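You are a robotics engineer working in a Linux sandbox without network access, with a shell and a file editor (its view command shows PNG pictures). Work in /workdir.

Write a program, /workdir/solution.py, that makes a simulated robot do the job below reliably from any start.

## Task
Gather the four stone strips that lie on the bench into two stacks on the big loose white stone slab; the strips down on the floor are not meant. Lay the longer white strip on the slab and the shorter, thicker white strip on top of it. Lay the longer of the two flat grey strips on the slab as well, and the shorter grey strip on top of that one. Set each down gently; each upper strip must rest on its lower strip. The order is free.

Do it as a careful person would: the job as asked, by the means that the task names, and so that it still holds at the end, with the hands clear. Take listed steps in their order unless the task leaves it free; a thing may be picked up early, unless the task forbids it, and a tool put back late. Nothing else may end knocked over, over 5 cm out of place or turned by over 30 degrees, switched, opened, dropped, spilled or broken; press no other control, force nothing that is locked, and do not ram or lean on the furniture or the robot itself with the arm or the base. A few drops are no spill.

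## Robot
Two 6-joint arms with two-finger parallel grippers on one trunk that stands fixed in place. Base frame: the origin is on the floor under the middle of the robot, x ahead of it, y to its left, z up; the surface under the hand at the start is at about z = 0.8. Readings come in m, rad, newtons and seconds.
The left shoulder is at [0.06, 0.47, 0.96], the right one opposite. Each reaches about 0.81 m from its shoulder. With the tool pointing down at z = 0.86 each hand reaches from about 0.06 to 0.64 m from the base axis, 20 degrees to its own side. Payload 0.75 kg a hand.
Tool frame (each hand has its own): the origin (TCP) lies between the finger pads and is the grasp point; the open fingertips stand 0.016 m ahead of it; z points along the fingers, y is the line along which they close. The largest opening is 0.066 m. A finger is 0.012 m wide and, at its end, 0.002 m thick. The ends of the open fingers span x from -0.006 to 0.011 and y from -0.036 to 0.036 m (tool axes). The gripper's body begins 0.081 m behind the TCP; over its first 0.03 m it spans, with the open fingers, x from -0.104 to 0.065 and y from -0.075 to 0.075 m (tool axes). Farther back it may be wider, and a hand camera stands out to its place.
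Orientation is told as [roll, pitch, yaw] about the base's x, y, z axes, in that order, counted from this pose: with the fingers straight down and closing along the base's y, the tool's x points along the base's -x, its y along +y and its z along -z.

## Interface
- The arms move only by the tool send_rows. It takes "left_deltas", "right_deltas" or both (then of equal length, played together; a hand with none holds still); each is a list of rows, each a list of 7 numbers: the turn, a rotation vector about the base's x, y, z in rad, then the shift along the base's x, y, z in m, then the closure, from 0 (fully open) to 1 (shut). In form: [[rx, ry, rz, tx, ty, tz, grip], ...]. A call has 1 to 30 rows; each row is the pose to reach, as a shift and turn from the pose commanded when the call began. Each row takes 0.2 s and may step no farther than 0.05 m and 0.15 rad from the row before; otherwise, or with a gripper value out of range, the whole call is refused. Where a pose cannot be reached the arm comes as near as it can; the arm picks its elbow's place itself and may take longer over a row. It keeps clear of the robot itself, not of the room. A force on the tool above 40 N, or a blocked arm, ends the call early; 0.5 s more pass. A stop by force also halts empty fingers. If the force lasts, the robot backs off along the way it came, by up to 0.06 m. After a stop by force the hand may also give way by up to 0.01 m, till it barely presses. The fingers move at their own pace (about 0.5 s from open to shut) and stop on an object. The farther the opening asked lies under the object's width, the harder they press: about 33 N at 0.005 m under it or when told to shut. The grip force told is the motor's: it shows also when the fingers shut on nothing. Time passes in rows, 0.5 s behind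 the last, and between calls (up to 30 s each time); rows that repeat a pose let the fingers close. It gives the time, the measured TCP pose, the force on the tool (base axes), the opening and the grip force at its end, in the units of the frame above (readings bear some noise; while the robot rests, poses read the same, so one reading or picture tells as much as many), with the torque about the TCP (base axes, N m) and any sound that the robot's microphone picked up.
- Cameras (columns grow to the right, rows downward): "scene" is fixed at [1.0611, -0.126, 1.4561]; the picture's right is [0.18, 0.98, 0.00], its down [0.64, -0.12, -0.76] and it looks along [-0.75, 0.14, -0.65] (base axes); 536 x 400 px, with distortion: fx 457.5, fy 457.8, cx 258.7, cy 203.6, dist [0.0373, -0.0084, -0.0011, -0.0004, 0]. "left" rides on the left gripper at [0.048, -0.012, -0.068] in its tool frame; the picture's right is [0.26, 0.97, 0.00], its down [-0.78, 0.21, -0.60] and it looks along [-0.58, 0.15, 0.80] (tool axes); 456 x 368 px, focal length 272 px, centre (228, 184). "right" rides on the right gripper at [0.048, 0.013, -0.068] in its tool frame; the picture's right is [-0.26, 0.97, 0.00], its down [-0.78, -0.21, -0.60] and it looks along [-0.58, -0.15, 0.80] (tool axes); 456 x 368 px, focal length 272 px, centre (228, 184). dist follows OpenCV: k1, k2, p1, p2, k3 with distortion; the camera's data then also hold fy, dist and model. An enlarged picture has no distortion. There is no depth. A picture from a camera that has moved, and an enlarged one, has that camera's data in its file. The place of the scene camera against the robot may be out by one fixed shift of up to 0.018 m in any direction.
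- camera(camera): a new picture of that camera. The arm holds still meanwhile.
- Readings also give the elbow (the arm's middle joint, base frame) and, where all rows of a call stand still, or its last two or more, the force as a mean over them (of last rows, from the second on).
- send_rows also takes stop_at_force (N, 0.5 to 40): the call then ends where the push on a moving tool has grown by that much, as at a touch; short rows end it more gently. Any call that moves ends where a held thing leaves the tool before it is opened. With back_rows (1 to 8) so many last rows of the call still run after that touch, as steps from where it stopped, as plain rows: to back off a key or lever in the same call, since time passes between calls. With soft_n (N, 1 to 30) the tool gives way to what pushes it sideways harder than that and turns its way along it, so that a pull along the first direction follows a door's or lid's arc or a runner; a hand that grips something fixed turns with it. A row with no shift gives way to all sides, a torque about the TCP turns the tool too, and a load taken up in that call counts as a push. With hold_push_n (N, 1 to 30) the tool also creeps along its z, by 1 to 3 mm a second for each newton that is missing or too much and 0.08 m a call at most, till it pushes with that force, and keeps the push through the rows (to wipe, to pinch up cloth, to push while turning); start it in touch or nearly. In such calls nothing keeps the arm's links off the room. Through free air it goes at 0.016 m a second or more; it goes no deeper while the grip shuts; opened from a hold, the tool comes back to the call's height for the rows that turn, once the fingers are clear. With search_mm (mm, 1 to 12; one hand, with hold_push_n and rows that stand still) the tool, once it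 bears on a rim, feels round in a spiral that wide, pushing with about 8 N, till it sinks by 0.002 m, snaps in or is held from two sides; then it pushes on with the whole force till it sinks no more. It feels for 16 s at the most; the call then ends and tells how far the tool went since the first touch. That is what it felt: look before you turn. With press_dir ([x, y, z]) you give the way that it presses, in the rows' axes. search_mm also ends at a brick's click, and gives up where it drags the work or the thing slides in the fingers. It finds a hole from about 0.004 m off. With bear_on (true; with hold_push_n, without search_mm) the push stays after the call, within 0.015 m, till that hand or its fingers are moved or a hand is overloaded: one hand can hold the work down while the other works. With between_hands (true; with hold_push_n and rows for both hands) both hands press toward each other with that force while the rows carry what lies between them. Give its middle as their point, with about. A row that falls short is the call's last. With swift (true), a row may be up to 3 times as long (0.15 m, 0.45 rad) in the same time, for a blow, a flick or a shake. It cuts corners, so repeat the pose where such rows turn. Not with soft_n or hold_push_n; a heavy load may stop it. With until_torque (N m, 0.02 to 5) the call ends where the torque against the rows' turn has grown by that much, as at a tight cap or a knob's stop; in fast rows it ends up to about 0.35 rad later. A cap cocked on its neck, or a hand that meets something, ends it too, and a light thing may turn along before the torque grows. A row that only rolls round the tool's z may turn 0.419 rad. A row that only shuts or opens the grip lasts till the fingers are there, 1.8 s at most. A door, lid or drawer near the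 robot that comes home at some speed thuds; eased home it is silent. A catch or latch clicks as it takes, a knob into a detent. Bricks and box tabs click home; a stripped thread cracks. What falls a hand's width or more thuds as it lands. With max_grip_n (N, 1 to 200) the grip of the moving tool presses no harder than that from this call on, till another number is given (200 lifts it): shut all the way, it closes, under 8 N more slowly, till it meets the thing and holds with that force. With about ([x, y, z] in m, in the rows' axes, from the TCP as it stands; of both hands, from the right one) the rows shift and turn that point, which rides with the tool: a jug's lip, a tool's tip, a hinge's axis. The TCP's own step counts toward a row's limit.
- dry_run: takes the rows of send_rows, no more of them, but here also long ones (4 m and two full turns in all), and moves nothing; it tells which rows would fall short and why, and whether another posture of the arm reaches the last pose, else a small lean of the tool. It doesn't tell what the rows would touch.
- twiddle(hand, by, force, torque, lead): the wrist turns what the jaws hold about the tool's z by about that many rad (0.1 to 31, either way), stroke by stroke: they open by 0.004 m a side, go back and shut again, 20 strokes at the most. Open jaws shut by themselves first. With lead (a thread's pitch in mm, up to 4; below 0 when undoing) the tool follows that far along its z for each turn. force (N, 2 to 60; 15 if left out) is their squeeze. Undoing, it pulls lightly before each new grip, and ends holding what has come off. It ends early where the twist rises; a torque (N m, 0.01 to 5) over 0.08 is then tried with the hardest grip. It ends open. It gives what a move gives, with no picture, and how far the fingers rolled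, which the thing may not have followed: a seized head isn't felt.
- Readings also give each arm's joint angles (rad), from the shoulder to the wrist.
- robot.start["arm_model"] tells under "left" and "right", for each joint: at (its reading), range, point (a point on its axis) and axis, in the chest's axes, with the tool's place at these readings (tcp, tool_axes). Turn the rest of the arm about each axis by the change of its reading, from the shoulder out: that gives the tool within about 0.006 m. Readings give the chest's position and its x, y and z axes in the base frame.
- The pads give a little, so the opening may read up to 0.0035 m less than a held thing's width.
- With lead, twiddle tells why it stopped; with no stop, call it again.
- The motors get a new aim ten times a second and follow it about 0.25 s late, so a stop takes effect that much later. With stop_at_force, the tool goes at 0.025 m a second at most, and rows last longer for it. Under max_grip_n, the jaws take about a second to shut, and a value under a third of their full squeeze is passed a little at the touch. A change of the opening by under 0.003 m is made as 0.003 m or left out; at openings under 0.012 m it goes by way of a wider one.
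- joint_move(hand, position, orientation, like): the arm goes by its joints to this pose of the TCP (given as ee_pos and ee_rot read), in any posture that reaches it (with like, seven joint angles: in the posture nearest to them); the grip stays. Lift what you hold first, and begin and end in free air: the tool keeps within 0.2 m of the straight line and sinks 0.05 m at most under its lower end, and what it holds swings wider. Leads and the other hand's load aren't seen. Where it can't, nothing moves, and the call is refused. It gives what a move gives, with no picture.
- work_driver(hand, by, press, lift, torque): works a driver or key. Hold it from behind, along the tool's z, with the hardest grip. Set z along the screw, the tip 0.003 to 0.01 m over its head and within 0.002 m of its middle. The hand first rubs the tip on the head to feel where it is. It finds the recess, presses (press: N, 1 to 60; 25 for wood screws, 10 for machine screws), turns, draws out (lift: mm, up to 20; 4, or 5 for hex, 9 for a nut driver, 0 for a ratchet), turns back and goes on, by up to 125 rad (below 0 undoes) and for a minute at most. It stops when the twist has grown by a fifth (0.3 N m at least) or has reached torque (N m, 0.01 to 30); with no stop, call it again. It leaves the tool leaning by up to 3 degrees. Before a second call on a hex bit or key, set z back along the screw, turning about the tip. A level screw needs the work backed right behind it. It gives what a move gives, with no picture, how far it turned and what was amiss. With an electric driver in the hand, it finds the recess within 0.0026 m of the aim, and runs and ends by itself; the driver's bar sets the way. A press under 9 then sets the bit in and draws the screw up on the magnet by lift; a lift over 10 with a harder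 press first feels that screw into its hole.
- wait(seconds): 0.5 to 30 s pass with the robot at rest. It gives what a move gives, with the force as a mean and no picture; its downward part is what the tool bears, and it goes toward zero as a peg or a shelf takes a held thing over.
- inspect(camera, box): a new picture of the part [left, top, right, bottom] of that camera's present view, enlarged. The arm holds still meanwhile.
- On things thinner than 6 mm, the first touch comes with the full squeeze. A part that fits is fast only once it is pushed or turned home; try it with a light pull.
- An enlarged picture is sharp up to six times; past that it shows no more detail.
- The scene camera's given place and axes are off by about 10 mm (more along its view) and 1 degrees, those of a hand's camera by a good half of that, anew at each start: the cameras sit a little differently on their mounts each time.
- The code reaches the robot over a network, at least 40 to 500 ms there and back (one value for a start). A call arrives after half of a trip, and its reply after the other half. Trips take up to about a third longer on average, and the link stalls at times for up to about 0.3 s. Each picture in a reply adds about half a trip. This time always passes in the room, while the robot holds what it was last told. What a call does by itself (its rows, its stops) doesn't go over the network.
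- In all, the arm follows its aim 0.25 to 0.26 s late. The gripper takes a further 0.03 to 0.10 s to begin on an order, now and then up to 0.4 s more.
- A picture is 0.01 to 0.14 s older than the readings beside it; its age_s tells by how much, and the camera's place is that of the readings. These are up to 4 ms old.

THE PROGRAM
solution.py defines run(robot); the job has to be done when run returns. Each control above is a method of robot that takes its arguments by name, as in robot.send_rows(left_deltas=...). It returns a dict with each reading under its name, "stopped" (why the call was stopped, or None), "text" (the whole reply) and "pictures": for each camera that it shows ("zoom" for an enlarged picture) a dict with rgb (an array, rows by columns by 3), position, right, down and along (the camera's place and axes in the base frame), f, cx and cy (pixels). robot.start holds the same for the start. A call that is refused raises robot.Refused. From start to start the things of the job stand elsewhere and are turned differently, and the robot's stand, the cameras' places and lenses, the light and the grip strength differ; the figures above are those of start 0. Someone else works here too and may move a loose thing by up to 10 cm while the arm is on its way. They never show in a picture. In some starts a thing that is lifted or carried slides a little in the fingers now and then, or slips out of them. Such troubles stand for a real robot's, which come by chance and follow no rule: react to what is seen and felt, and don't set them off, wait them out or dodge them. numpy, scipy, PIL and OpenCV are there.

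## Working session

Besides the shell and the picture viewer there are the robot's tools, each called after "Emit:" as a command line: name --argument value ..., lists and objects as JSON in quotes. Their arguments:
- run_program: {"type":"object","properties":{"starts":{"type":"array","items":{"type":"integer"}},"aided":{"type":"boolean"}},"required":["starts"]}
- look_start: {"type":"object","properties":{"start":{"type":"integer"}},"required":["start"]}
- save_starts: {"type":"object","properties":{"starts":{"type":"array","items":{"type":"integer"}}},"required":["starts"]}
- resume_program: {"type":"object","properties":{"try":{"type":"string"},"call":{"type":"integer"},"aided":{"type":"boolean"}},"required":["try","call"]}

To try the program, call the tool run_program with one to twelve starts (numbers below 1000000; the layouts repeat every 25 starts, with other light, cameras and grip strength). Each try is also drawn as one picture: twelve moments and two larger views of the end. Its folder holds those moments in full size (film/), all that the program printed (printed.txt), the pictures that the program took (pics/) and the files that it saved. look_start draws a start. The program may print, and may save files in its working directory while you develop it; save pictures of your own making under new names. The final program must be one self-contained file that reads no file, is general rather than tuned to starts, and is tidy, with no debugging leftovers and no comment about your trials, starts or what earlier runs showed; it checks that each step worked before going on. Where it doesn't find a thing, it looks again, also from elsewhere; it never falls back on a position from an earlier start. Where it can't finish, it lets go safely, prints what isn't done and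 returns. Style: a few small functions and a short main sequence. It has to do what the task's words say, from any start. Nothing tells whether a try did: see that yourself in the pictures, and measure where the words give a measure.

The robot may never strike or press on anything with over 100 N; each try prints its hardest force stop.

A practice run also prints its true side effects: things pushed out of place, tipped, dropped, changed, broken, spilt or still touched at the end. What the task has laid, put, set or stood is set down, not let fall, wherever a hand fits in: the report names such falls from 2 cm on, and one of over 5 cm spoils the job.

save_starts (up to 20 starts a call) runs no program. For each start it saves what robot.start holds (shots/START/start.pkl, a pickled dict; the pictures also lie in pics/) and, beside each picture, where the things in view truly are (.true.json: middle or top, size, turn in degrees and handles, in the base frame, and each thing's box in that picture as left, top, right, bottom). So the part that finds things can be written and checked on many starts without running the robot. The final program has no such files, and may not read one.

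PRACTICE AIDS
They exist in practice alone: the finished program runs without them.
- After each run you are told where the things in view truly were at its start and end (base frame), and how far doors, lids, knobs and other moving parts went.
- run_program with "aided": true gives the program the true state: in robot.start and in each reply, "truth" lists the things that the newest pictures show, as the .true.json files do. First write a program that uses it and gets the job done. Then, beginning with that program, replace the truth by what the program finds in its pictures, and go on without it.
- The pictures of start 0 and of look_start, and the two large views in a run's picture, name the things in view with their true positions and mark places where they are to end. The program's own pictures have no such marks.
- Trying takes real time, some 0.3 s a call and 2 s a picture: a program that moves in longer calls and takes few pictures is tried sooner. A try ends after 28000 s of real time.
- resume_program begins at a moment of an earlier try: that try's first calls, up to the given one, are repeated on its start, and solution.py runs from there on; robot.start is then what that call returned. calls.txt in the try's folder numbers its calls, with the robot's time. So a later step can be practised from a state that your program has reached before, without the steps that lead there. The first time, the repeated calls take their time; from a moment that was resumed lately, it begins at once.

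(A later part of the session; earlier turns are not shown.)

```bash
cd /workdir; sed -n 1,500p dev/main.py
```

```text
"""Gathers the four stone strips into two stacks on the slab.

The scene camera finds the things by fitting their outlines to its picture. A hand's own camera then
measures each strip against the fingertips, and strips are taken up and set down by touch.
"""
from collections import Counter, namedtuple
from contextlib import suppress
from copy import deepcopy
from functools import lru_cache
from itertools import permutations, product

import cv2
import numpy as np
from scipy.spatial.transform import Rotation as Rot

BENCH = 0.8
SLAB = "slab"
RESTS_ON = {"long grey": SLAB, "short grey": "long grey", "long white": SLAB, "short white": "long white"}
UPPERS = {name for name, below in RESTS_ON.items() if below != SLAB}
SIZE = {  # length, width, height
    SLAB: (0.315, 0.254, 0.015),
    "long grey": (0.301, 0.034, 0.012),
    "short grey": (0.201, 0.020, 0.012),
    "long white": (0.297, 0.034, 0.020),
    "short white": (0.239, 0.026, 0.030),
}
SIZE.update({f"rolled {name}": (length, height, width)
             for name, (length, width, height) in SIZE.items() if name != SLAB})
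SLAB_OUTLINE = np.array([(0.156, 0.127), (-0.116, 0.127), (-0.158, -0.125), (0.024, -0.127), (0.158, -0.033)])
COLOURS = {  # a top face's colour less a View's white, and its spread
    "white": ((0.03, 0.07, -0.13), (0.26, 0.2, 0.35)),
    "grey": ((-0.45, 0.07, 0.05), (0.28, 0.05, 0.12)),
}
CLOSE_COLOURS = {"grey": ((0.0, 0.075, 0.0), (np.inf, 0.028, np.inf))}  # from close by, the reddish tinge alone tells
ZONES = ((-0.3, 0.34), (-0.58, -0.08), (0.1, 0.62))  # stretches of the bench along y; the first holds the slab
NEAR, FAR = 0.22, 0.7  # the free part of the bench along x

UP = np.array([0.0, 0.0, 1.0])
FINGERS_DOWN = np.diag([-1.0, 1.0, -1.0])
TIP = np.array([0.003, 0.0, 0.016])  # between the fingertips, in the tool frame
OPEN = 0.066
JOINTS = [0, 1, 3, 4, 5, 6]
PLAY = np.array([3.5, 19, 9.5, 2, 5.5, 4]) * 1e-3  # how far friction makes each joint trail its command
LEANS = np.radians(np.arange(0, 36, 5))
WRIST_ROLL = 2.5
CLEARANCE = 0.03
FAINT, CLEAR = 0.17, 0.3  # scores of sightings
SLIGHT, MARKED = 0.12, 0.33  # changes in a thing's looks; a shadow makes less than a marked one
TRIES = 12

Place = namedtuple("Place", "foot yaw")  # the middle of a thing's underside, and its direction
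Sighting = namedtuple("Sighting", "name place score share tilt hull eye")
Grip = namedtuple("Grip", "name lean hang")  # hang: the fingertips' reading above the strip's underside


class Setback(Exception):
    """A step didn't work out: the hand lets go and the bench is looked at anew."""


# Geometry

def heading(yaw):
    return np.stack([np.cos(yaw), np.sin(yaw), np.zeros_like(yaw)], -1)


def turn(yaw):
    return Rot.from_rotvec(np.multiply.outer(yaw, UP)).as_matrix()


def attitude(yaw, lean=0.0):
    return Rot.from_euler("xyz", [0, -lean, yaw])


def nearest_way(yaw, wanted):
    """Of a strip's two directions, the one nearer to the wanted one."""
    return wanted + (yaw - wanted + np.pi / 2) % np.pi - np.pi / 2


def difference(a, b):
    """How far strip place a lies from b: along it, across it and in direction."""
    return np.abs([*((a.foot - b.foot) @ turn(b.yaw))[:2], nearest_way(a.yaw - b.yaw, 0)])


def atop(name, place):
    return Place(place.foot + SIZE[name][2] * UP, place.yaw)


def outline(name):
    return SLAB_OUTLINE if name == SLAB else np.array([(1, 1), (-1, 1), (-1, -1), (1, -1)]) * SIZE[name][:2] / 2


def corners(name):
    return np.vstack([np.insert(outline(name), 2, z, 1) for z in (0, SIZE[name][2])])


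def spine(name, foot, yaw):
    return foot[..., None, :] + np.linspace(-0.5, 0.5, 13)[:, None] * SIZE[name][0] * heading(yaw)[..., None, :]


def distance(a, b):
    """The least distance between two spines."""
    return np.linalg.norm(a[..., :, None, :] - b[..., None, :, :], axis=-1).min((-2, -1))


def inset(points, name, place):
    """How far points lie inside a thing's outline; below zero outside it."""
    edge = np.roll(outline(name), -1, 0) - outline(name)
    inward = edge[:, ::-1] * (-1, 1) / np.linalg.norm(edge, axis=1)[:, None]
    return (((points - place.foot) @ turn(place.yaw))[..., :2] @ inward.T - (outline(name) * inward).sum(1)).min(-1)


def box(low, high):
    return np.stack(np.meshgrid(*zip(low, high)), -1).reshape(-1, 3)


def envelope(name, margin):
    """The corners of a box round a strip."""
    half = np.divide(SIZE[name], 2)
    return box(-half - margin, half + margin) + half * UP


def finger_outlines(opening, length=1.0):
    """The fingers' silhouettes as their hand's camera sees them, in the tool frame."""
    tip = np.array([(0.0074, 0.001, 0.016), (-0.0007, 0.0, 0.016)]) + (0, opening / 2, 0)
    root = tip + length * np.array([(0.0079, 0.0071, -0.03), (-0.0058, 0.0, -0.03)])
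    return np.array([root[0], *tip, root[1]]) * np.array([[(1, -1, 1)], [(1, 1, 1)]])


def scatter(count, low, high):
    return np.random.default_rng(0).uniform(low, high, (count, len(low)))


def climb(rate, seeds, stride, rounds=12):
    """Improves the best seeds by ever smaller random steps; returns those that are left, best first, and its rate."""
    rng = np.random.default_rng(0)
    rates = np.concatenate([rate(part) for part in np.array_split(seeds, len(seeds) // 1000 + 1)])
    for size in np.geomspace(1, 0.2, rounds):
        kept = np.argsort(-rates)[:int(60 * size ** 1.5)]
        seeds, rates = seeds[kept], rates[kept]
        shape = (len(seeds), 600 // len(seeds))
        steps = size * rng.random((*shape, 1)) * rng.normal(size=(*shape, seeds.shape[1]))
        tries = seeds[:, None] + stride(seeds, steps)
        tried = rate(tries.reshape(-1, seeds.shape[1])).reshape(shape)
        for i in np.flatnonzero(tried.max(1) > rates):
            seeds[i], rates[i] = tries[i, tried[i].argmax()], tried[i].max()
    return seeds[np.argsort(-rates)], rates.max()


# Seeing

class View:
    """A picture as log brightness, two colour ratios and a channel that marks what isn't hidden.

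    The camera's pose is only roughly known, so things may seem raised and tilted by about the slack.
    For a hand's camera that error turns about the fingertips."""

    def __init__(self, picture, tip=None, slack=(0.012, 0.02, 0.02), tilt=(0.0, 0.0), shift=0.0):
        lens = np.array([[picture["f"], 0, picture["cx"]], [0, picture["f"], picture["cy"]], [0, 0, 1]])
        self.matrix = lens @ [picture["right"], picture["down"], picture["along"]]
        self.eye = np.array(picture["position"]) + shift
        self.tip, self.slack, self.tilt = tip, slack, tilt
        self.zone, self.white, self.colours = None, None, {}
        r, g, b = cv2.split(np.log(cv2.GaussianBlur(picture["rgb"].astype(np.float32), (0, 0), 0.8) + 10))
        self.image = cv2.merge([(r + g + b) / 3, 3 * (r - g), 3 * (b - g), np.ones_like(g)])

    def project(self, points):
        u = (points - self.eye) @ self.matrix.T
        return u[..., :2] / np.maximum(u[..., 2:], 0.002)

    def median(self):
        """The usual colour of the bench."""
        rows, columns = np.nonzero(self.image[::4, ::4, 3])
        rays = np.linalg.solve(self.matrix, [4 * columns, 4 * rows, np.ones_like(rows)])
        ahead = self.eye[0] + rays[0] / np.minimum(rays[2], -0.001) * (BENCH - self.eye[2])
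        on_bench = np.abs(ahead - (NEAR + FAR) / 2 - 0.03) < (FAR - NEAR) / 2
        return np.median(self.image[4 * rows[on_bench], 4 * columns[on_bench], :3], 0)

    def hide(self, points, margin=3):
        mask = np.zeros(self.image.shape[:2], np.uint8)
        cv2.fillConvexPoly(mask, cv2.convexHull(np.int32(self.project(points).round())), 1)
        self.image[cv2.dilate(mask, np.ones((2 * margin + 1, 2 * margin + 1))) > 0] = 0

    def sample(self, rotation, origin, points):
        """The picture at the points of a body, for each of many poses of that body."""
        maps = np.float32(self.matrix @ np.concatenate([rotation, (origin - self.eye)[..., None]], -1))
        u = maps.reshape(-1, 4) @ np.float32(np.insert(points.reshape(-1, 3), 3, 1, 1)).T
        depth = np.maximum(u[2::3], 0.002)
        values = cv2.remap(self.image, u[0::3] / depth, u[1::3] / depth, cv2.INTER_LINEAR)
        return values.reshape(len(maps), *points.shape[:-1], 4)


@lru_cache(None)
def probes(name, gap):
    """Points just inside and outside a thing's top and bottom edges, indexed [side, sample, level, stretch]."""
    points, normals, weights = [], [], []
    for a, b in zip(outline(name), np.roll(outline(name), -1, 0)):
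        length = np.linalg.norm(b - a)
        normal = np.array([b[1] - a[1], a[0] - b[0]]) / length
        count = 1 if length < 0.05 else round(length / (0.02 + 4 * gap))
        chipped = 0.001 if count > 1 and name != SLAB else 0.0
        for share in np.linspace(0, 1, 4 * count + 2)[1:-1].reshape(count, 4):
            edge = a + np.outer(share, b - a) - chipped * normal
            points.append([[np.insert(edge + side * normal, 2, z, 1) for side in (-gap, gap)]
                           for z in (SIZE[name][2], 0)])
            normals.append([*normal, 0])
            weights.append(max(length, 0.08) / count)
    return np.transpose(points, (2, 3, 1, 0, 4)), np.array(normals), np.array(weights) / sum(weights)


def edge_colours(view, name, rotation, origin, gap):
    """For many poses and each stretch of a thing's edges: the colour inside, the step across and the share in view."""
    sides = view.sample(rotation, origin, probes(name, gap)[0])
    seen = np.float32(sides[..., 3].sum(1) > 1.999)
    inside, outside = np.einsum("nk...,nsk...c->scn...", seen, sides)[:, :3] / np.maximum(seen.sum(1), 1)
    return inside, inside - outside, seen.mean(1)


def edge_match(view, name, rotation, origin, gap, shade):
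    """For many poses: how well a thing's edges show (0.5 clearly, below 0 not at all), and the share in view.

    A top that is darker than what lies beside it, and darker than shade, is taken for a shadow."""
    points, normals, weights = probes(name, gap)
    inside, step, seen = edge_colours(view, name, rotation, origin, gap)
    edge = np.sqrt(step[0] ** 2 + step[1] ** 2 + step[2] ** 2)
    edge /= edge + 0.1
    edge[:, 0] *= np.where((step[0, :, 0] + 2.5 * step[1, :, 0] < 0) & (inside[0, :, 0] < shade), 0.3, 1)
    eye = np.einsum("nji,nj->ni", rotation, view.eye - origin)
    facing = (eye @ normals.T - (points[:, :, 0].mean((0, 1)) * normals).sum(1)) / eye[:, 2:]
    bottom = 0.5 * np.clip(facing * SIZE[name][2] / 0.006, 0, 1)
    counts = np.stack([1 - bottom, bottom], 1) * seen * weights
    return (counts * (edge - 0.35)).sum((1, 2)), counts.sum((1, 2))


def edge_change(earlier, later, name, place):
    """The share of a thing's edges along which two views from one spot differ, as far as these are in both."""
    pose = turn(place.yaw)[None], place.foot[None]
    (_, a, seen_a), (_, b, seen_b) = (edge_colours(view, name, *pose, 0.004) for view in (earlier, later))
    sizes = np.linalg.norm([a - b, a, b], axis=1)
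    weights = (seen_a + seen_b == 2) * probes(name, 0.004)[2]
    return weights[sizes[0] > 0.5 * (sizes[1] + sizes[2] + 0.15)].sum() / (weights.sum() + 0.17)


def colour_mismatch(view, name, rotation, origin, gap):
    """For many poses: the share of a strip's top, along both its sides, that has the wrong colour."""
    if name.split()[-1] not in view.colours:
        return 0.0
    (length, width, height), (colour, spread) = SIZE[name], view.colours[name.split()[-1]]
    lines = product((-1, 1), np.linspace(-0.46, 0.46, 18))
    points = np.array([(along * length, side * (width / 2 - gap - 0.003), height) for side, along in lines])
    top = view.sample(rotation, origin, points.reshape(-1, 3, 3)).mean(2)
    off = np.linalg.norm((top[..., :3] - view.white - colour) / spread, axis=2)
    return np.where(top[..., 3] > 0.999, np.clip(off - 1, 0, 1), 0.15).mean(1)


def locate(view, name, level, seeds, gaps, lighter=False, known=None):
    """Fits a thing that lies at this level, from seeds of x, y and yaw.

    lighter: it is lighter than what it lies on. known: a place that is to hold lengthwise."""
    def poses(x):
        tilt = Rot.from_rotvec(np.insert(x[:, 4:], 2, 0, 1)).as_matrix()
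        foot = np.insert(x[:, :2], 2, level, 1)
        plane = (foot if view.tip is None else (*view.tip[:2], level)) + x[:, 3:4] * UP - view.eye
        depth = (plane * tilt[..., 2]).sum(1) / ((foot - view.eye) * tilt[..., 2]).sum(1)
        origin = view.eye + (foot - view.eye) * depth[:, None]
        if view.tip is not None:
            foot[:, :2] = (view.tip + np.einsum("nji,nj->ni", tilt, origin - view.tip))[:, :2]
        return tilt @ turn(x[:, 2]), origin, foot

    def rate(x):
        rotation, origin, foot = poses(x)
        doubt = (((x[:, 3:] - (0, *view.tilt)) / view.slack) ** 2).sum(1)
        if known:
            doubt += ((foot - known.foot) @ heading(known.yaw) / 0.005) ** 2
        match, _ = edge_match(view, name, rotation, origin, gap, shade)
        return match - 0.5 * colour_mismatch(view, name, rotation, origin, gap) - 0.004 * doubt

    def stride(x, step):
        step = step * (0.012, 0.005, 0.04, *view.slack) * np.sqrt(gap / 0.007)
        step[..., :2] = np.einsum("nij,nkj->nki", turn(x[:, 2])[:, :2, :2], step[..., :2])
        return step

    shade = view.median()[0] if lighter else 0.0
    x = np.c_[seeds, np.tile((0, *view.tilt), (len(seeds), 1))]
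    for gap in gaps:
        x, score = climb(rate, x, stride)
    rotation, origin, foot = poses(x[:1])
    _, share = edge_match(view, name, rotation, origin, gap, shade)
    hull = corners(name) @ rotation[0].T + origin[0]
    return Sighting(name, Place(foot[0], x[0, 2]), score, share[0], x[0, 4:], hull, view.eye)


def anywhere(zone):
    return scatter(40000, (NEAR, zone[0], -np.pi), (FAR, zone[1], np.pi))


def around(place, along, across, yaw, count=4000):
    seeds = scatter(count, (-along, -across, -yaw), (along, across, yaw))
    return seeds @ turn(place.yaw).T + (*place.foot[:2], place.yaw)


def at_level(seen, level):
    """Where a sighted thing is if it lies at this level."""
    foot, yaw = seen.place
    ray = foot - seen.eye
    return Place(np.append(foot[:2] + ray[:2] / ray[2] * (level - foot[2]), level), yaw)


def best(sightings):
    return max(sightings, key=lambda seen: seen.score)


def sight(views, shapes, expected):
    """The best clear sighting of a thing in one of its shapes, or else a faint one where it is expected, or None."""
    slab, choices = SLAB in shapes, list(product(views, shapes))
    gaps = (0.015, 0.007, 0.003) if slab else (0.007, 0.003)
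    seen = best(locate(view, shape, BENCH, anywhere(view.zone), gaps, slab) for view, shape in choices)
    if seen.score < CLEAR and expected:
        seeds = around(expected, 0.03, 0.03, 0.1)
        seen = best(locate(view, shape, expected.foot[2], seeds, gaps[-2:], slab) for view, shape in choices)
    return seen if seen.score > (FAINT if expected else CLEAR) else None


def sight_alike(views, shapes, expected):
    """Sights things that look alike one by one, in the order that fits best; also returns views that hide them."""
    def in_turn(order):
        covered, found = deepcopy(views), {}
        for name in order:
            if seen := sight(covered, shapes[name], expected.get(name)):
                found[name] = seen
                for view in covered:
                    view.hide(seen.hull, 0)
        return found, covered

    return max(map(in_turn, permutations(shapes)), key=lambda result: sum(seen.score for seen in result[0].values()))


# Moving

class Arm:
    """One arm, moved by its fingertips, with the play of its soft joints made up for."""

    def __init__(self, robot, side, lost_at):
        self.robot, self.side, self.reply, self.lost_at = robot, side, robot.start, lost_at
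        self.model = robot.start["arm_model"][side]
        self.shoulder = np.add(robot.start["chest position"], self.model["point"][1])
        self.outward = np.sign(self.shoulder[1])
        self.play, self.closure, self.grip, self.mount = np.zeros(6), 0.0, None, None

    def read(self, name):
        return np.array(self.reply[f"{self.side}_{name}"])

    @property
    def attitude(self):
        return Rot.from_euler("xyz", self.read("ee_rot"))

    @property
    def tip(self):
        return self.from_tool(TIP)

    def from_tool(self, points):
        return points @ (self.attitude.as_matrix() @ FINGERS_DOWN).T + self.read("ee_pos")

    def bearing(self, point):
        return np.arctan2(point[1] - self.shoulder[1], point[0] - self.shoulder[0])

    def strain(self, tip, yaw, lean):
        """How far the wrist would lie outside the arm's easy reach."""
        wrist = tip + 0.216 * (np.cos(lean) * UP - np.sin(lean) * heading(yaw)) - self.shoulder
        too_far = np.linalg.norm(wrist, axis=-1) - 0.545
        too_near = 0.18 - np.linalg.norm(wrist[..., :2], axis=-1)
        return np.maximum(too_far, 0) + np.maximum(too_near, 0)

    def easiest(self, *places):
        """The least effort with which the hand reaches all these places at one lean, and that lean."""
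        return min((lean + 100 * sum(self.strain(foot + 0.04 * UP, yaw, lean) for foot, yaw in places), lean)
                   for lean in LEANS)

    def jacobian(self, joints):
        rotation, shift, axes, points = np.eye(3), np.zeros(3), [], []
        for j, angle in zip(JOINTS, joints):
            axis, point = np.array(self.model["axis"][j]), np.array(self.model["point"][j])
            axes.append(rotation @ axis)
            points.append(rotation @ point + shift)
            swing = Rot.from_rotvec(axis * (angle - self.model["at"][j])).as_matrix()
            rotation, shift = rotation @ swing, rotation @ (point - swing @ point) + shift
        return np.c_[axes, np.cross(axes, rotation @ self.model["tcp"] + shift - points)].T

    def joint_change(self, joints, way):
        jacobian = self.jacobian(joints)
        return np.linalg.solve(jacobian.T @ jacobian + 1e-5 * np.eye(6), jacobian.T @ way)

    def way_to(self, tip, rotation):
        shift = tip - rotation.apply(FINGERS_DOWN @ TIP) - self.read("ee_pos")
        return np.r_[(rotation * self.attitude.inv()).as_rotvec(), shift]

    def call(self, control, **arguments):
        try:
            self.reply = getattr(self.robot, control)(**arguments)
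        except self.robot.Refused as refusal:
            raise Setback(f"a move of the {self.side} arm was refused: {refusal}") from None

    def send(self, rows, **options):
        self.call("send_rows", **{f"{self.side}_deltas": np.insert(rows, 6, self.closure, 1).tolist()}, **options)
        if self.reply["stopped"]:
            self.play = np.zeros(6)
        if self.grip and self.read("grip_width") < SIZE[self.grip.name][1] - 0.007:
            name, self.grip = self.grip.name, None
            self.lost_at[name] = self.tip
            raise Setback(f"the {name} strip slipped out of the fingers")
        return not self.reply["stopped"]

    def move(self, tip, rotation, step=0.025):
        """Goes straight to a pose, each row leading by the play that the joints take up; false if it is stopped."""
        way, joints = self.way_to(tip, rotation), self.read("joint angles")[JOINTS]
        count = min(int(max(np.linalg.norm(way[3:]) / step, np.linalg.norm(way[:3]) / 0.09)) + 1, 27)
        first_lead, rows = self.jacobian(joints) @ (PLAY * self.play), []
        for share in np.r_[0, np.linspace(0, 1, count + 1)]:
            change = self.joint_change(joints, way)
            self.play = np.clip(self.play + np.sign(change) * (np.abs(change) > 0.002), -1, 1)
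            lead = self.jacobian(joints) @ (PLAY * self.play)
            spin = Rot.from_rotvec(lead[:3]) * Rot.from_rotvec(share * way[:3]) * Rot.from_rotvec(-first_lead[:3])
            rows.append([*spin.as_rotvec(), *(share * way[3:] + lead[3:] - first_lead[3:])])
            joints = joints + change / count * (share > 0)
        if not self.send(rows):
            return False
        shortfall = self.joint_change(self.read("joint angles")[JOINTS], self.way_to(tip, rotation))
        self.play = np.clip(self.play + shortfall / PLAY, -1, 1)
        return True

    def go(self, tip, rotation, step=0.025, within=0.02):
        """Moves through free air, and again while the fingertips are farther off than asked."""
        for _ in range(3):
            if not self.move(tip, rotation, step) or np.linalg.norm(self.tip - tip) < within:
                break
        if np.linalg.norm(self.tip - tip) > 0.035:
            raise Setback(f"the {self.side} arm didn't get to where it was sent")

    def feel_down(self, tip, rotation):
        """Lowers the hand step by step until it no longer follows, and eases off; returns how far above tip that is."""
        lag, friction = 0.0, 0.0
        finest = min(0.003, np.linalg.norm(tip - self.shoulder) / 150)  # the arm is stiffer near its shoulder
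        while self.tip[2] > tip[2] - 0.025:
            height = self.tip[2]
            step = np.clip((height - tip[2]) / 2.5, finest, 0.01)
            aim, turned = (self.tip, self.attitude) if lag > 0.001 else (tip, rotation)
            if not self.move(np.append(aim[:2], height - step), turned, 0.002):
                break
            sunk, push = height - self.tip[2], self.read("contact_force")[2]
            lag = 0.0 if sunk > 0.75 * step else lag + step - sunk
            pressing = push > max(12, friction + 5) and (lag > 0 or step < 0.004)
            if pressing or (lag > 0.008 and sunk < 0.001):
                self.ease_off(min(lag + 0.002, 0.012))
                break
            if lag == 0:
                friction = min(push, 15)
        return self.tip[2] - tip[2]

    def ease_off(self, lag):
        for rise in (lag, 0.002, 0.002):
            self.send([[0, 0, 0, 0, 0, rise]] * 2)
            if self.read("contact_force")[2] < 9:
                break

    def tap(self, tip, rotation):
        """Shuts the empty fingers and feels down with them; returns how far above tip they meet something."""
        self.open(0.0)
        self.go(tip + CLEARANCE * UP, rotation, within=0.005)
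        return self.feel_down(tip, rotation)

    def stroke(self, way, force):
        """Presses down with the fingertips, and then draws them this way."""
        shares = np.r_[np.zeros(7), np.linspace(0, 1, 20)]
        self.send(np.outer(shares, np.r_[0, 0, 0, way]), hold_push_n=force, press_dir=[0, 0, -1])

    def open(self, width=OPEN):
        self.closure = float(np.clip(1 - width / OPEN, 0, 1))
        self.send(np.zeros((2, 6)))

    def rise(self):
        self.move(self.tip + self.attitude.apply(0.06 * UP), self.attitude, 0.012)

    def let_go(self):
        self.grip = None
        self.open(self.read("grip_width") + 0.02)

    def withdraw(self):
        """Sets down whatever the hand still holds, and takes the hand clear of the bench and of the camera's view."""
        if self.grip:
            self.feel_down(np.append(self.tip[:2], BENCH), self.attitude)
        if self.closure == 1:
            self.let_go()
        if self.tip[2] < BENCH + 0.1:
            self.rise()
        if self.closure > 0:
            self.open()
        rest = np.array([0.23, 0.3 * self.outward, 1.03])
        try:
            if np.linalg.norm(self.tip - rest) > 0.04:
                self.go(rest, attitude(0.0), within=0.03)
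        except Setback:
```

```bash
cd /workdir; sed -n 500,1000p dev/main.py
```

```text
        except Setback:
            self.call("joint_move", hand=self.side, position=rest.tolist(), orientation=[0, 0, 0],
                      like=self.model["at"])

    def hulls(self):
        """Convex parts that cover the arm and what it holds."""
        link = box([-0.045] * 3, [0.045] * 3)
        wrist, elbow = self.from_tool(-0.2 * UP), self.read("elbow")
        fingers = np.r_[box((-0.01, -0.04, 0), (0.015, 0.04, 0.016)), box((-0.03, -0.06, -0.08), (0.03, 0.06, -0.08))]
        body = box((-0.11, -0.085, -0.18), (0.075, 0.085, -0.07))
        hulls = [self.from_tool(fingers), self.from_tool(body),
                 np.r_[wrist + link, elbow + link], np.r_[elbow + link, self.shoulder + link]]
        if self.grip:
            level = self.attitude * attitude(0.0, -self.grip.lean)
            hulls.append(self.tip + level.apply(envelope(self.grip.name, (0.025, 0.012, 0.012))))
        return hulls

    def picture(self):
        self.reply = self.robot.wait(seconds=0.5)
        return self.robot.camera(camera=self.side)["pictures"][self.side]

    def look(self, slack=(0.005, 0.06, 0.06), tilt=(0.0, 0.0)):
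        view = View(self.picture(), self.tip, slack, tilt, self.attitude.apply(self.mount))
        for hull in self.from_tool(finger_outlines(self.read("grip_width"), 2.5)):
            view.hide(hull)
        view.white, view.colours = view.median() + (0.57, 0, 0), CLOSE_COLOURS
        return view

    def find_mount(self):
        """Finds how far the hand's camera sits off its given place, from where it sees the dark fingers."""
        view, fingers = View(self.picture()), self.from_tool(finger_outlines(self.read("grip_width")))
        a, b = fingers[:, :-1], fingers[:, 1:]
        out = np.cross(b - a, a - view.eye)
        out *= (np.sign((out * (a - fingers.mean(1, keepdims=True))).sum(-1)) / np.linalg.norm(out, axis=-1))[..., None]

        def rate(shifts):
            points = np.linspace(a, b, 12)[1:-1] + np.multiply.outer((-gap, gap), out)[:, None]
            colour = view.sample(np.tile(np.eye(3), (len(shifts), 1, 1)), -shifts, points)
            rise = (colour[:, 1, ..., 0] - colour[:, 0, ..., 0]) * (colour[:, 0, ..., 3] + colour[:, 1, ..., 3] > 1.999)
            return np.tanh(rise).mean((1, 2, 3))

        shifts = scatter(8000, [-0.017] * 3, [0.017] * 3)
        for gap in (0.0015, 0.0005):
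            shifts, _ = climb(rate, shifts, lambda x, step: 1.5 * gap * step)
        self.mount = self.attitude.inv().apply(shifts[0])


# The job

class Job:
    """What is known of the bench, and the steps that change it."""

    def __init__(self, robot):
        self.robot = robot
        self.lost_at = {}  # where a strip last left the fingers by mishap
        self.arms = [Arm(robot, side, self.lost_at) for side in ("left", "right")]
        self.arm_for = {}
        self.views, self.brightness = [], None
        self.places = {}  # where the scene camera saw each thing last
        self.offset = np.zeros(3)  # where the hands find things, less where the scene camera sees them
        self.offsets = []  # the offset at each grip
        self.homes = {}  # where a hand first took each strip up
        self.laid = {}  # where a hand set each strip down
        self.first_seen = {}  # where the scene camera saw it right afterwards
        self.checked = set()  # the upper strips that were felt to rest on their lower ones
        self.tries, self.misses, self.doubts = Counter(), Counter(), Counter()

    def felt(self, name):
        """A thing's place as the hands would find it."""
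        foot, yaw = self.places[name]
        if name not in self.first_seen:
            return Place(foot + self.offset, yaw)
        laid, then = self.laid[name], self.first_seen[name]
        return Place(foot + (laid.foot - then.foot) * (1, 1, 0), laid.yaw + nearest_way(yaw - then.yaw, 0))

    def settle_offset(self):
        """Goes by the offset at the last grip, unless that is far from the usual one."""
        offsets = self.offsets or [np.zeros(3)]
        usual = np.median(offsets, 0)
        self.offset = offsets[-1] if np.linalg.norm(offsets[-1] - usual) < 0.045 else usual

    def shapes(self, name):
        """The ways in which a thing may lie: after a slip, a strip may have rolled onto its side."""
        return [name, f"rolled {name}"] if name in self.lost_at else [name]

    def top(self, name):
        return self.places[name].foot[2] + SIZE[name][2]

    def done(self, name):
        if name == SLAB:
            return SLAB in self.places
        if name in UPPERS:
            return name in self.checked
        seen = {name, SLAB} <= self.places.keys()
        return name in self.laid and seen and inset(self.places[name].foot, SLAB, self.places[SLAB]) > 0.03

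    def note_laid(self, name, place):
        self.laid[name] = place
        if name in UPPERS:
            self.places[name] = self.first_seen[name] = atop(RESTS_ON[name], self.places[RESTS_ON[name]])
        else:
            self.places[name] = Place(place.foot - self.offset, place.yaw)

    def forget(self, name):
        for record in (self.places, self.laid, self.first_seen):
            record.pop(name, None)

    def hide(self, views, names):
        for view, name in product(views, names):
            foot, yaw = self.places[name]
            view.hide(envelope(name, 0.008) @ turn(yaw).T + foot)

    def assign_arm(self, lower):
        """Gives both strips of a stack to the nearer arm."""
        pair = [name for name, below in RESTS_ON.items() if lower in (name, below)]
        middle = np.mean([self.places[name].foot for name in pair if name in self.places], 0)
        self.arm_for.update(dict.fromkeys(pair, min(self.arms, key=lambda arm: np.linalg.norm(arm.shoulder - middle))))

    def scene_view(self, zone):
        """A new, enlarged picture of one stretch of the bench, with the arms hidden."""
        whole = self.robot.start["pictures"]["scene"]
        pixels = View(whole).project(box((NEAR - 0.03, zone[0], BENCH), (FAR, zone[1], BENCH)))
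        frame = np.clip([pixels.min(0), pixels.max(0)], 0, whole["rgb"].shape[1::-1]).astype(int).ravel().tolist()
        view = View(self.robot.inspect(camera="scene", box=frame)["pictures"]["zoom"])
        view.zone = zone
        for arm in self.arms:
            for hull in arm.hulls():
                view.hide(hull - self.offset)
        return view

    def find(self, views, names, expected):
        """Notes where these things are seen, a strip on the bench or on the slab; returns those that are."""
        found = {}
        for kind in (SLAB, "white", "grey"):
            shapes = {name: self.shapes(name) for name in names if name.endswith(kind)}
            alike, views = sight_alike(views, shapes, expected)
            found.update(alike)
        for name, seen in found.items():
            self.places[name] = at_level(seen, BENCH)
            if name != SLAB and inset(at_level(seen, self.top(SLAB)).foot, SLAB, self.places[SLAB]) > 0:
                self.places[name] = at_level(seen, self.top(SLAB))
        return found

    def search(self, names):
        """Looks for things from above, with the hands' cameras, all along the bench."""
        views = []
        for arm in self.arms:
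            for y in arm.outward * np.arange(0.05, 0.6, 0.1):
                arm.go(np.array([NEAR, y, 1.05]), attitude(0.0))
                view = arm.look()
                view.zone, view.eye, view.tip = (y - 0.12, y + 0.12), view.eye - self.offset, view.tip - self.offset
                view.colours = COLOURS
                views.append(view)
            arm.withdraw()
        self.hide(views, self.places.keys() - {SLAB, *names})
        for name in self.find(views, names, {}):
            self.misses[name] = 0

    def in_doubt(self, upper):
        """Whether an upper strip that left the hand may lie on its lower one or just beside it."""
        lower = RESTS_ON[upper]
        if upper not in self.homes or upper in self.laid or not self.done(lower):
            return False
        lost = upper not in self.places or self.misses[upper] > 1
        return lost or inset(self.places[upper].foot, lower, self.places[lower]) > -0.06

    def look_closer(self, upper):
        """Looks along the lower strip from above; if the upper one isn't beside it, it is taken to be on it."""
        lower, arm = RESTS_ON[upper], self.arm_for[upper]
        view, seen = self.overview(arm, lower, self.felt(lower))
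        arm.withdraw()
        seeds = around(self.laid[lower], 0.01, 0.005, 0.05)
        unmoved = locate(view, lower, self.top(SLAB), seeds, (0.005, 0.003), self.lighter(lower))
        if unmoved.score > seen.score - 0.06:
            seen = unmoved
        if (difference(seen.place, self.laid[lower]) > (0.035, 0.018, 0.15)).any():
            self.laid[lower] = seen.place
        self.first_seen[lower] = self.places[lower]
        self.offset = seen.place.foot - self.places[lower].foot
        view.hide(seen.hull, 0)
        beside = locate(view, upper, self.top(SLAB), around(seen.place, 0.12, 0.12, 1.2, 60000), (0.007, 0.003))
        if beside.score > (FAINT if self.misses[upper] else CLEAR):
            self.places[upper] = Place(beside.place.foot - self.offset, beside.place.yaw)
        else:
            self.note_laid(upper, atop(lower, self.laid[lower]))

    def find_strips(self, expected):
        """Finds the strips that aren't stacked yet; the hands look for any that the scene camera doesn't show."""
        if self.brightness is None:
            foot, yaw = self.places[SLAB]
            top = scatter(400, (-0.11, -0.09, 0.015), (0.11, 0.11, 0.015))
            self.brightness = np.median(self.views[0].sample(turn(yaw)[None], foot[None], top)[0, :, 0])
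        views = deepcopy(self.views)
        for view in views:
            view.white, view.colours = np.r_[self.brightness, view.median()[1:]], COLOURS
        self.hide(views, self.places.keys() - {SLAB})
        self.find(views, [name for name in RESTS_ON if name not in self.places], expected)
        missing = [name for name in RESTS_ON if name not in self.places or self.misses[name] > 1]
        if missing:
            self.search(missing)
        for name in (self.laid.keys() & self.places.keys()) - self.first_seen.keys():
            if (difference(self.felt(name), self.laid[name]) < (0.05, 0.035, 0.15)).all():
                self.first_seen[name] = self.places[name]
            else:
                del self.laid[name]
        for upper in filter(self.in_doubt, sorted(UPPERS)):
            self.look_closer(upper)

    def follow_slab(self, then, now):
        """If the slab has been moved, the stacks have gone along with it."""
        if np.abs(corners(SLAB) @ (turn(now.yaw) - turn(then.yaw)).T + now.foot - then.foot).max() > 0.03:
            turned = now.yaw - then.yaw
            for name in self.places.keys() - {SLAB}:
                foot, yaw = self.places[name]
                self.places[name] = Place(now.foot + turn(turned) @ (foot - then.foot), yaw + turned)
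            self.checked.clear()

    def survey(self):
        """Finds everything anew, save the stacks: any change in their looks calls for a new check instead."""
        self.settle_offset()
        earlier, self.views = self.views, [self.scene_view(zone) for zone in ZONES]
        expected = {name: place for name, place in self.places.items() if not self.misses[name]}
        stacked = [name for upper in UPPERS & self.laid.keys() for name in (upper, RESTS_ON[upper])]
        self.places = {name: self.places[name] for name in stacked}
        self.checked = {name for name in self.checked
                        if edge_change(earlier[0], self.views[0], name, self.places[name]) < SLIGHT}
        if not self.find(self.views[:1], [SLAB], expected):
            self.search([SLAB])
        if SLAB in self.places:
            self.follow_slab(expected.get(SLAB, self.places[SLAB]), self.places[SLAB])
            self.find_strips(expected)

    def change(self, name):
        """How much a thing has changed since the last survey, as far as the scene camera sees it past the arms."""
        earlier = min(self.views, key=lambda view: abs(np.mean(view.zone) - self.places[name].foot[1]))
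        return edge_change(earlier, self.scene_view(earlier.zone), name, self.places[name])

    def heed(self, doubt):
        """Whether a doubt that a picture raises is to stop the work; from the third time on, touch decides instead."""
        self.doubts[doubt] += 1
        return self.doubts[doubt] < 3

    def lighter(self, name):
        return "white" in name or self.places[name].foot[2] == BENCH

    def choose_seat(self, name, leans):
        """A place on the slab for a lower strip, in easy reach, that leaves room for the other stack."""
        other = next(lower for lower, below in RESTS_ON.items() if below == SLAB and lower != name)
        slab, level = self.felt(SLAB), self.top(SLAB)
        taken = other in self.places and self.places[other].foot[2] > BENCH

        def cost(strip, arm, x, leans):
            foot, yaw = np.insert(x[:, :2], 2, level, 1), x[:, 2]
            line = spine(strip, foot, yaw)
            depth = inset(line, SLAB, slab)
            effort = np.min([50 * arm.strain(foot + 0.04 * UP, yaw, lean) + lean ** 2 for lean in leans], 0)
            overhang = 10 * np.clip(0.03 - depth, 0, None).mean(1) + 30 * np.clip(0.06 - depth[:, 6], 0, None)
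            too_near = 30 * np.clip(NEAR - line[:, 0, 0], 0, None)
            return line, effort + overhang + too_near + np.linalg.norm(foot - arm.shoulder, axis=1)

        def rate(x):
            arm = self.arm_for[name]
            line, total = cost(name, arm, x[:, :3], leans)
            if taken:
                other_line = spine(other, *self.felt(other))[None]
            else:
                other_line, more = cost(other, next(a for a in self.arms if a is not arm), x[:, 3:], LEANS)
                total = total + more + (x[:, 2] - x[:, 5]) ** 2
            return -total - 30 * np.clip(0.085 - distance(line, other_line), 0, None)

        seeds = scatter(8000, (-0.1, -0.1, -1.1) * 2, (0.1, 0.1, 1.1) * 2) + (*slab.foot[:2], 0) * 2
        seat = climb(rate, seeds, lambda x, step: step * (0.02, 0.02, 0.15, 0.02, 0.02, 0.15), 30)[0][0]
        return Place(np.append(seat[:2], level), seat[2])

    def goal(self, name, leans=LEANS):
        """An upper strip goes just where the hand let the lower one go, so that the arm's errors cancel."""
        return atop(RESTS_ON[name], self.felt(RESTS_ON[name])) if name in UPPERS else self.choose_seat(name, leans)

    def hand_pose(self, name, place, lean, height):
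        """Fingertips and attitude that put the pads at a strip's middle, the tips this high over its underside."""
        ahead = SIZE[name][2] / 2 * np.tan(lean) * heading(place.yaw)
        return place.foot + ahead + height * UP, attitude(place.yaw, lean)

    def way_round(self, arm, name):
        """A strip's place, with that of its two directions which is easier to take it by and to turn to its goal."""
        (foot, yaw), goal = self.felt(name), self.goal(name)
        yaws = [nearest_way(yaw, wanted) for wanted in (goal.yaw, arm.bearing(foot))]
        ways = [Place(foot, way) for way in yaws if abs(way - arm.bearing(foot)) < WRIST_ROLL]
        return min(ways, key=lambda place: arm.easiest(place, goal)[0] + 0.3 * abs(goal.yaw - place.yaw))

    def overview(self, arm, name, place):
        """Sights a strip from just behind its near end, where an unknown tilt of the hand misleads least."""
        def tip(lean):
            near_end = place.foot - SIZE[name][0] / 2 * heading(place.yaw)
            return near_end + attitude(place.yaw, lean).apply((-0.02, 0, 0.115))

        lean = min(np.radians(np.arange(-20, 26, 5)), key=lambda a: 100 * arm.strain(tip(a), place.yaw, a) + abs(a))
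        arm.go(tip(lean), attitude(place.yaw, lean))
        view, seeds = arm.look(), around(place, 0.06, 0.065, 0.15, 28000)
        seen = best(locate(view, shape, place.foot[2], seeds, (0.007, 0.003), self.lighter(name))
                    for shape in self.shapes(name))
        self.misses[name] = 0 if seen.score > FAINT else self.misses[name] + 1
        if self.misses[name]:
            raise Setback(f"the {name} strip isn't where it was seen")
        return view, seen

    def hover(self, arm, name, seen, lean):
        """Brings the open fingers over a strip's middle, by sight; returns its place, or None if it has been moved."""
        shape, place = seen.name, seen.place
        arm.open(SIZE[shape][1] + 0.024)
        for _ in range(4):
            arm.go(*self.hand_pose(shape, place, lean, SIZE[shape][2] + 0.025), within=0.005)
            view, seeds = arm.look((0.005, 0.04, 0.03), seen.tilt), around(place, 0, 0.018, 0.15)
            close = locate(view, shape, place.foot[2], seeds, (0.005, 0.002), self.lighter(name), seen.place)
            lost = close.score < 0.1 * close.share
            if (lost or self.change(name) > SLIGHT) and self.heed(f"{name} moved"):
                return None
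            if lost:
                break
            _, across, skew = difference(close.place, place)
            place = close.place
            if across < 0.004 and skew < 0.04:
                break
        return place

    def drag_free(self, arm, name, place, lean):
        """If a strip lies close beside something, draws it away from that with a fingertip on its top."""
        foot, yaw = self.places[name]
        sides = np.outer((1, -1), heading(yaw + np.pi / 2))
        beside = [thing for thing in self.places if thing != name and self.top(thing) > foot[2] + 0.005]
        flanks = foot + SIZE[name][1] / 2 * sides
        gaps = -np.max([inset(flanks, thing, self.places[thing]) for thing in beside] + [(-1, -1)], 0)
        if gaps.min() < 0.025:
            away = sides[gaps.argmax()]
            tip, rotation = self.hand_pose(name, place, lean, SIZE[name][2])
            arm.rise()
            if -0.008 < arm.tap(tip - 0.002 * away, rotation) < 0.02:
                arm.stroke(0.04 * away, 10)
            arm.rise()

    def pick(self, arm, name):
        """Takes a strip by its middle; returns where it lay."""
        _, seen = self.overview(arm, name, self.way_round(arm, name))
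        self.offset = seen.place.foot - self.places[name].foot
        _, lean = arm.easiest(seen.place, self.goal(name))
        place = self.hover(arm, name, seen, lean)
        if not place:
            raise Setback(f"the {name} strip has been moved")
        hang = arm.feel_down(*self.hand_pose(seen.name, place, lean, 0.0))
        if hang > SIZE[seen.name][2] - 0.006:
            self.drag_free(arm, name, place, lean)
            raise Setback(f"a finger landed on something beside the {name} strip")
        arm.open(0.0)
        misfit, shape = min((abs(arm.read("grip_width") - SIZE[shape][1]), shape) for shape in self.shapes(name))
        if misfit > 0.0035:
            raise Setback(f"the fingers didn't shut on the {name} strip")
        arm.grip = Grip(shape, lean, max(hang, 0.0))
        self.offsets.append(self.offset)
        self.settle_offset()
        self.homes.setdefault(name, place)
        self.hide(self.views, [name])
        self.forget(name)
        return place

    def carry(self, arm, start, end):
        """Carries the held strip just clear of all that lies beneath it, and turns it only once it is under way."""
        name, lean, hang = arm.grip
        count = int(max(np.linalg.norm(end.foot - start.foot) / 0.05, abs(end.yaw - start.yaw) / 0.25)) + 1
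        shares = np.linspace(0, 1, count + 1)
        feet = start.foot + np.outer(shares, end.foot - start.foot)
        yaws = start.yaw + np.clip(1.5 * shares - 0.5, 0, 1) * (end.yaw - start.yaw)
        for k, (foot, yaw) in enumerate(zip(feet, yaws)):
            swept = spine(name, feet, yaws)[max(k - 1, 0):k + 2]
            beneath = [self.top(thing) for thing in self.places if inset(swept, thing, self.felt(thing)).max() > -0.04]
            level = max([BENCH + 0.012, *beneath]) + CLEARANCE
            arm.go(*self.hand_pose(name, Place(np.append(foot[:2], level), yaw), lean, hang), 0.015, within=0.008)

    def touch_down(self, arm, goal):
        """Lowers the held strip until it rests, again if it is off to one side; false if it rests too high or low."""
        name, lean, hang = arm.grip
        tip, rotation = self.hand_pose(name, goal, lean, hang)
        for again in range(3):
            if again:
                arm.go(tip + CLEARANCE * UP, rotation, 0.01, within=0.008)
            if not -hang - 0.006 < arm.feel_down(tip, rotation) < 0.012:
                return False
            if name not in UPPERS or difference(Place(arm.tip, goal.yaw), Place(tip, goal.yaw))[1] < 0.003:
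                break
        self.note_laid(name, Place(goal.foot + (arm.tip - tip) * (1, 1, 0), goal.yaw))
        return True

    def stand_up(self, arm, name, place):
        """Sets a strip that has rolled onto its side down where there is room, and tips it back with a fingertip."""
        _, width, height = SIZE[name]
        side = np.sign((self.lost_at[name] - place.foot) @ heading(place.yaw + np.pi / 2))
        foot, yaw = self.homes[name]
        back, lean = side * heading(yaw + np.pi / 2), arm.grip.lean
        spot = Place(foot - 0.02 * back, yaw)
        self.carry(arm, place, spot)
        arm.feel_down(*self.hand_pose(arm.grip.name, spot, lean, arm.grip.hang))
        edge = np.append(arm.tip[:2], BENCH + width) + (height / 2 - 0.005) * back
        arm.let_go()
        arm.rise()
        arm.tap(edge, attitude(yaw, lean))
        arm.stroke(1.7 * width * back, 15)
        self.lost_at[name] = edge + 0.1 * back
        arm.rise()

    def lay(self, name):
        """Lays a strip on what it is to rest on; takes it back if that is no longer there."""
        arm, below = self.arm_for[name], RESTS_ON[name]
        origin = self.pick(arm, name)
        if arm.grip.name != name:
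            self.stand_up(arm, name, origin)
            raise Setback(f"the {name} strip lay on its side")
        goal = self.goal(name, [arm.grip.lean])
        self.carry(arm, origin, goal)
        moved = max(map(self.change, {below, SLAB})) > MARKED and self.heed(f"{name}'s seat moved")
        if moved or not self.touch_down(arm, goal):
            self.carry(arm, goal, origin)
            if not moved and name in UPPERS:
                del self.laid[below], self.first_seen[below]
            raise Setback(f"the place for the {name} strip has changed")
        arm.let_go()

    def check(self, upper):
        """Feels with shut fingers whether an upper strip's top is as high as on its lower one."""
        arm, place = self.arm_for[upper], self.felt(upper)
        tip, rotation = self.hand_pose(upper, place, arm.easiest(place)[1], SIZE[upper][2])
        arm.go(tip + 0.08 * UP, rotation)
        for aside in np.outer((0, 0.009, -0.009), heading(place.yaw + np.pi / 2)):
            gap = arm.tap(tip + aside, rotation)
            arm.rise()
            if -0.005 < gap < 0.009:
                self.checked.add(upper)
                return
        self.forget(upper)
        self.misses[upper] += 1
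        raise Setback(f"the {upper} strip isn't on the {RESTS_ON[upper]} strip")

    def advance(self, name):
        """Takes the next step with a strip: lays it, or checks it if it is an upper one that has been laid."""
        self.tries[name] += 1
        if name not in UPPERS:
            self.assign_arm(name)
        if name in UPPERS and name in self.laid:
            self.check(name)
        else:
            self.lay(name)

    def clear_hands(self):
        for arm in self.arms:
            arm.withdraw()
            if arm.mount is None:
                arm.find_mount()

    def next_strip(self):
        due = [name for name, below in RESTS_ON.items() if self.done(below) and not self.done(name)]
        return next((name for name in due if name in self.places and self.tries[name] < TRIES), None)

    def report(self):
        for name, below in RESTS_ON.items():
            if not self.done(name):
                print(f"Not done: the {name} strip doesn't rest on the {below}{'' if below == SLAB else ' strip'}.")


def run(robot):
    job = Job(robot)
    for _ in range(5 * TRIES):
        try:
            job.clear_hands()
            job.survey()
            if not job.next_strip():
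                break
            job.advance(job.next_strip())
        except Setback as setback:
            print(f"Setback: {setback}.")
    else:
        with suppress(Setback):
            job.clear_hands()
    job.report()
```

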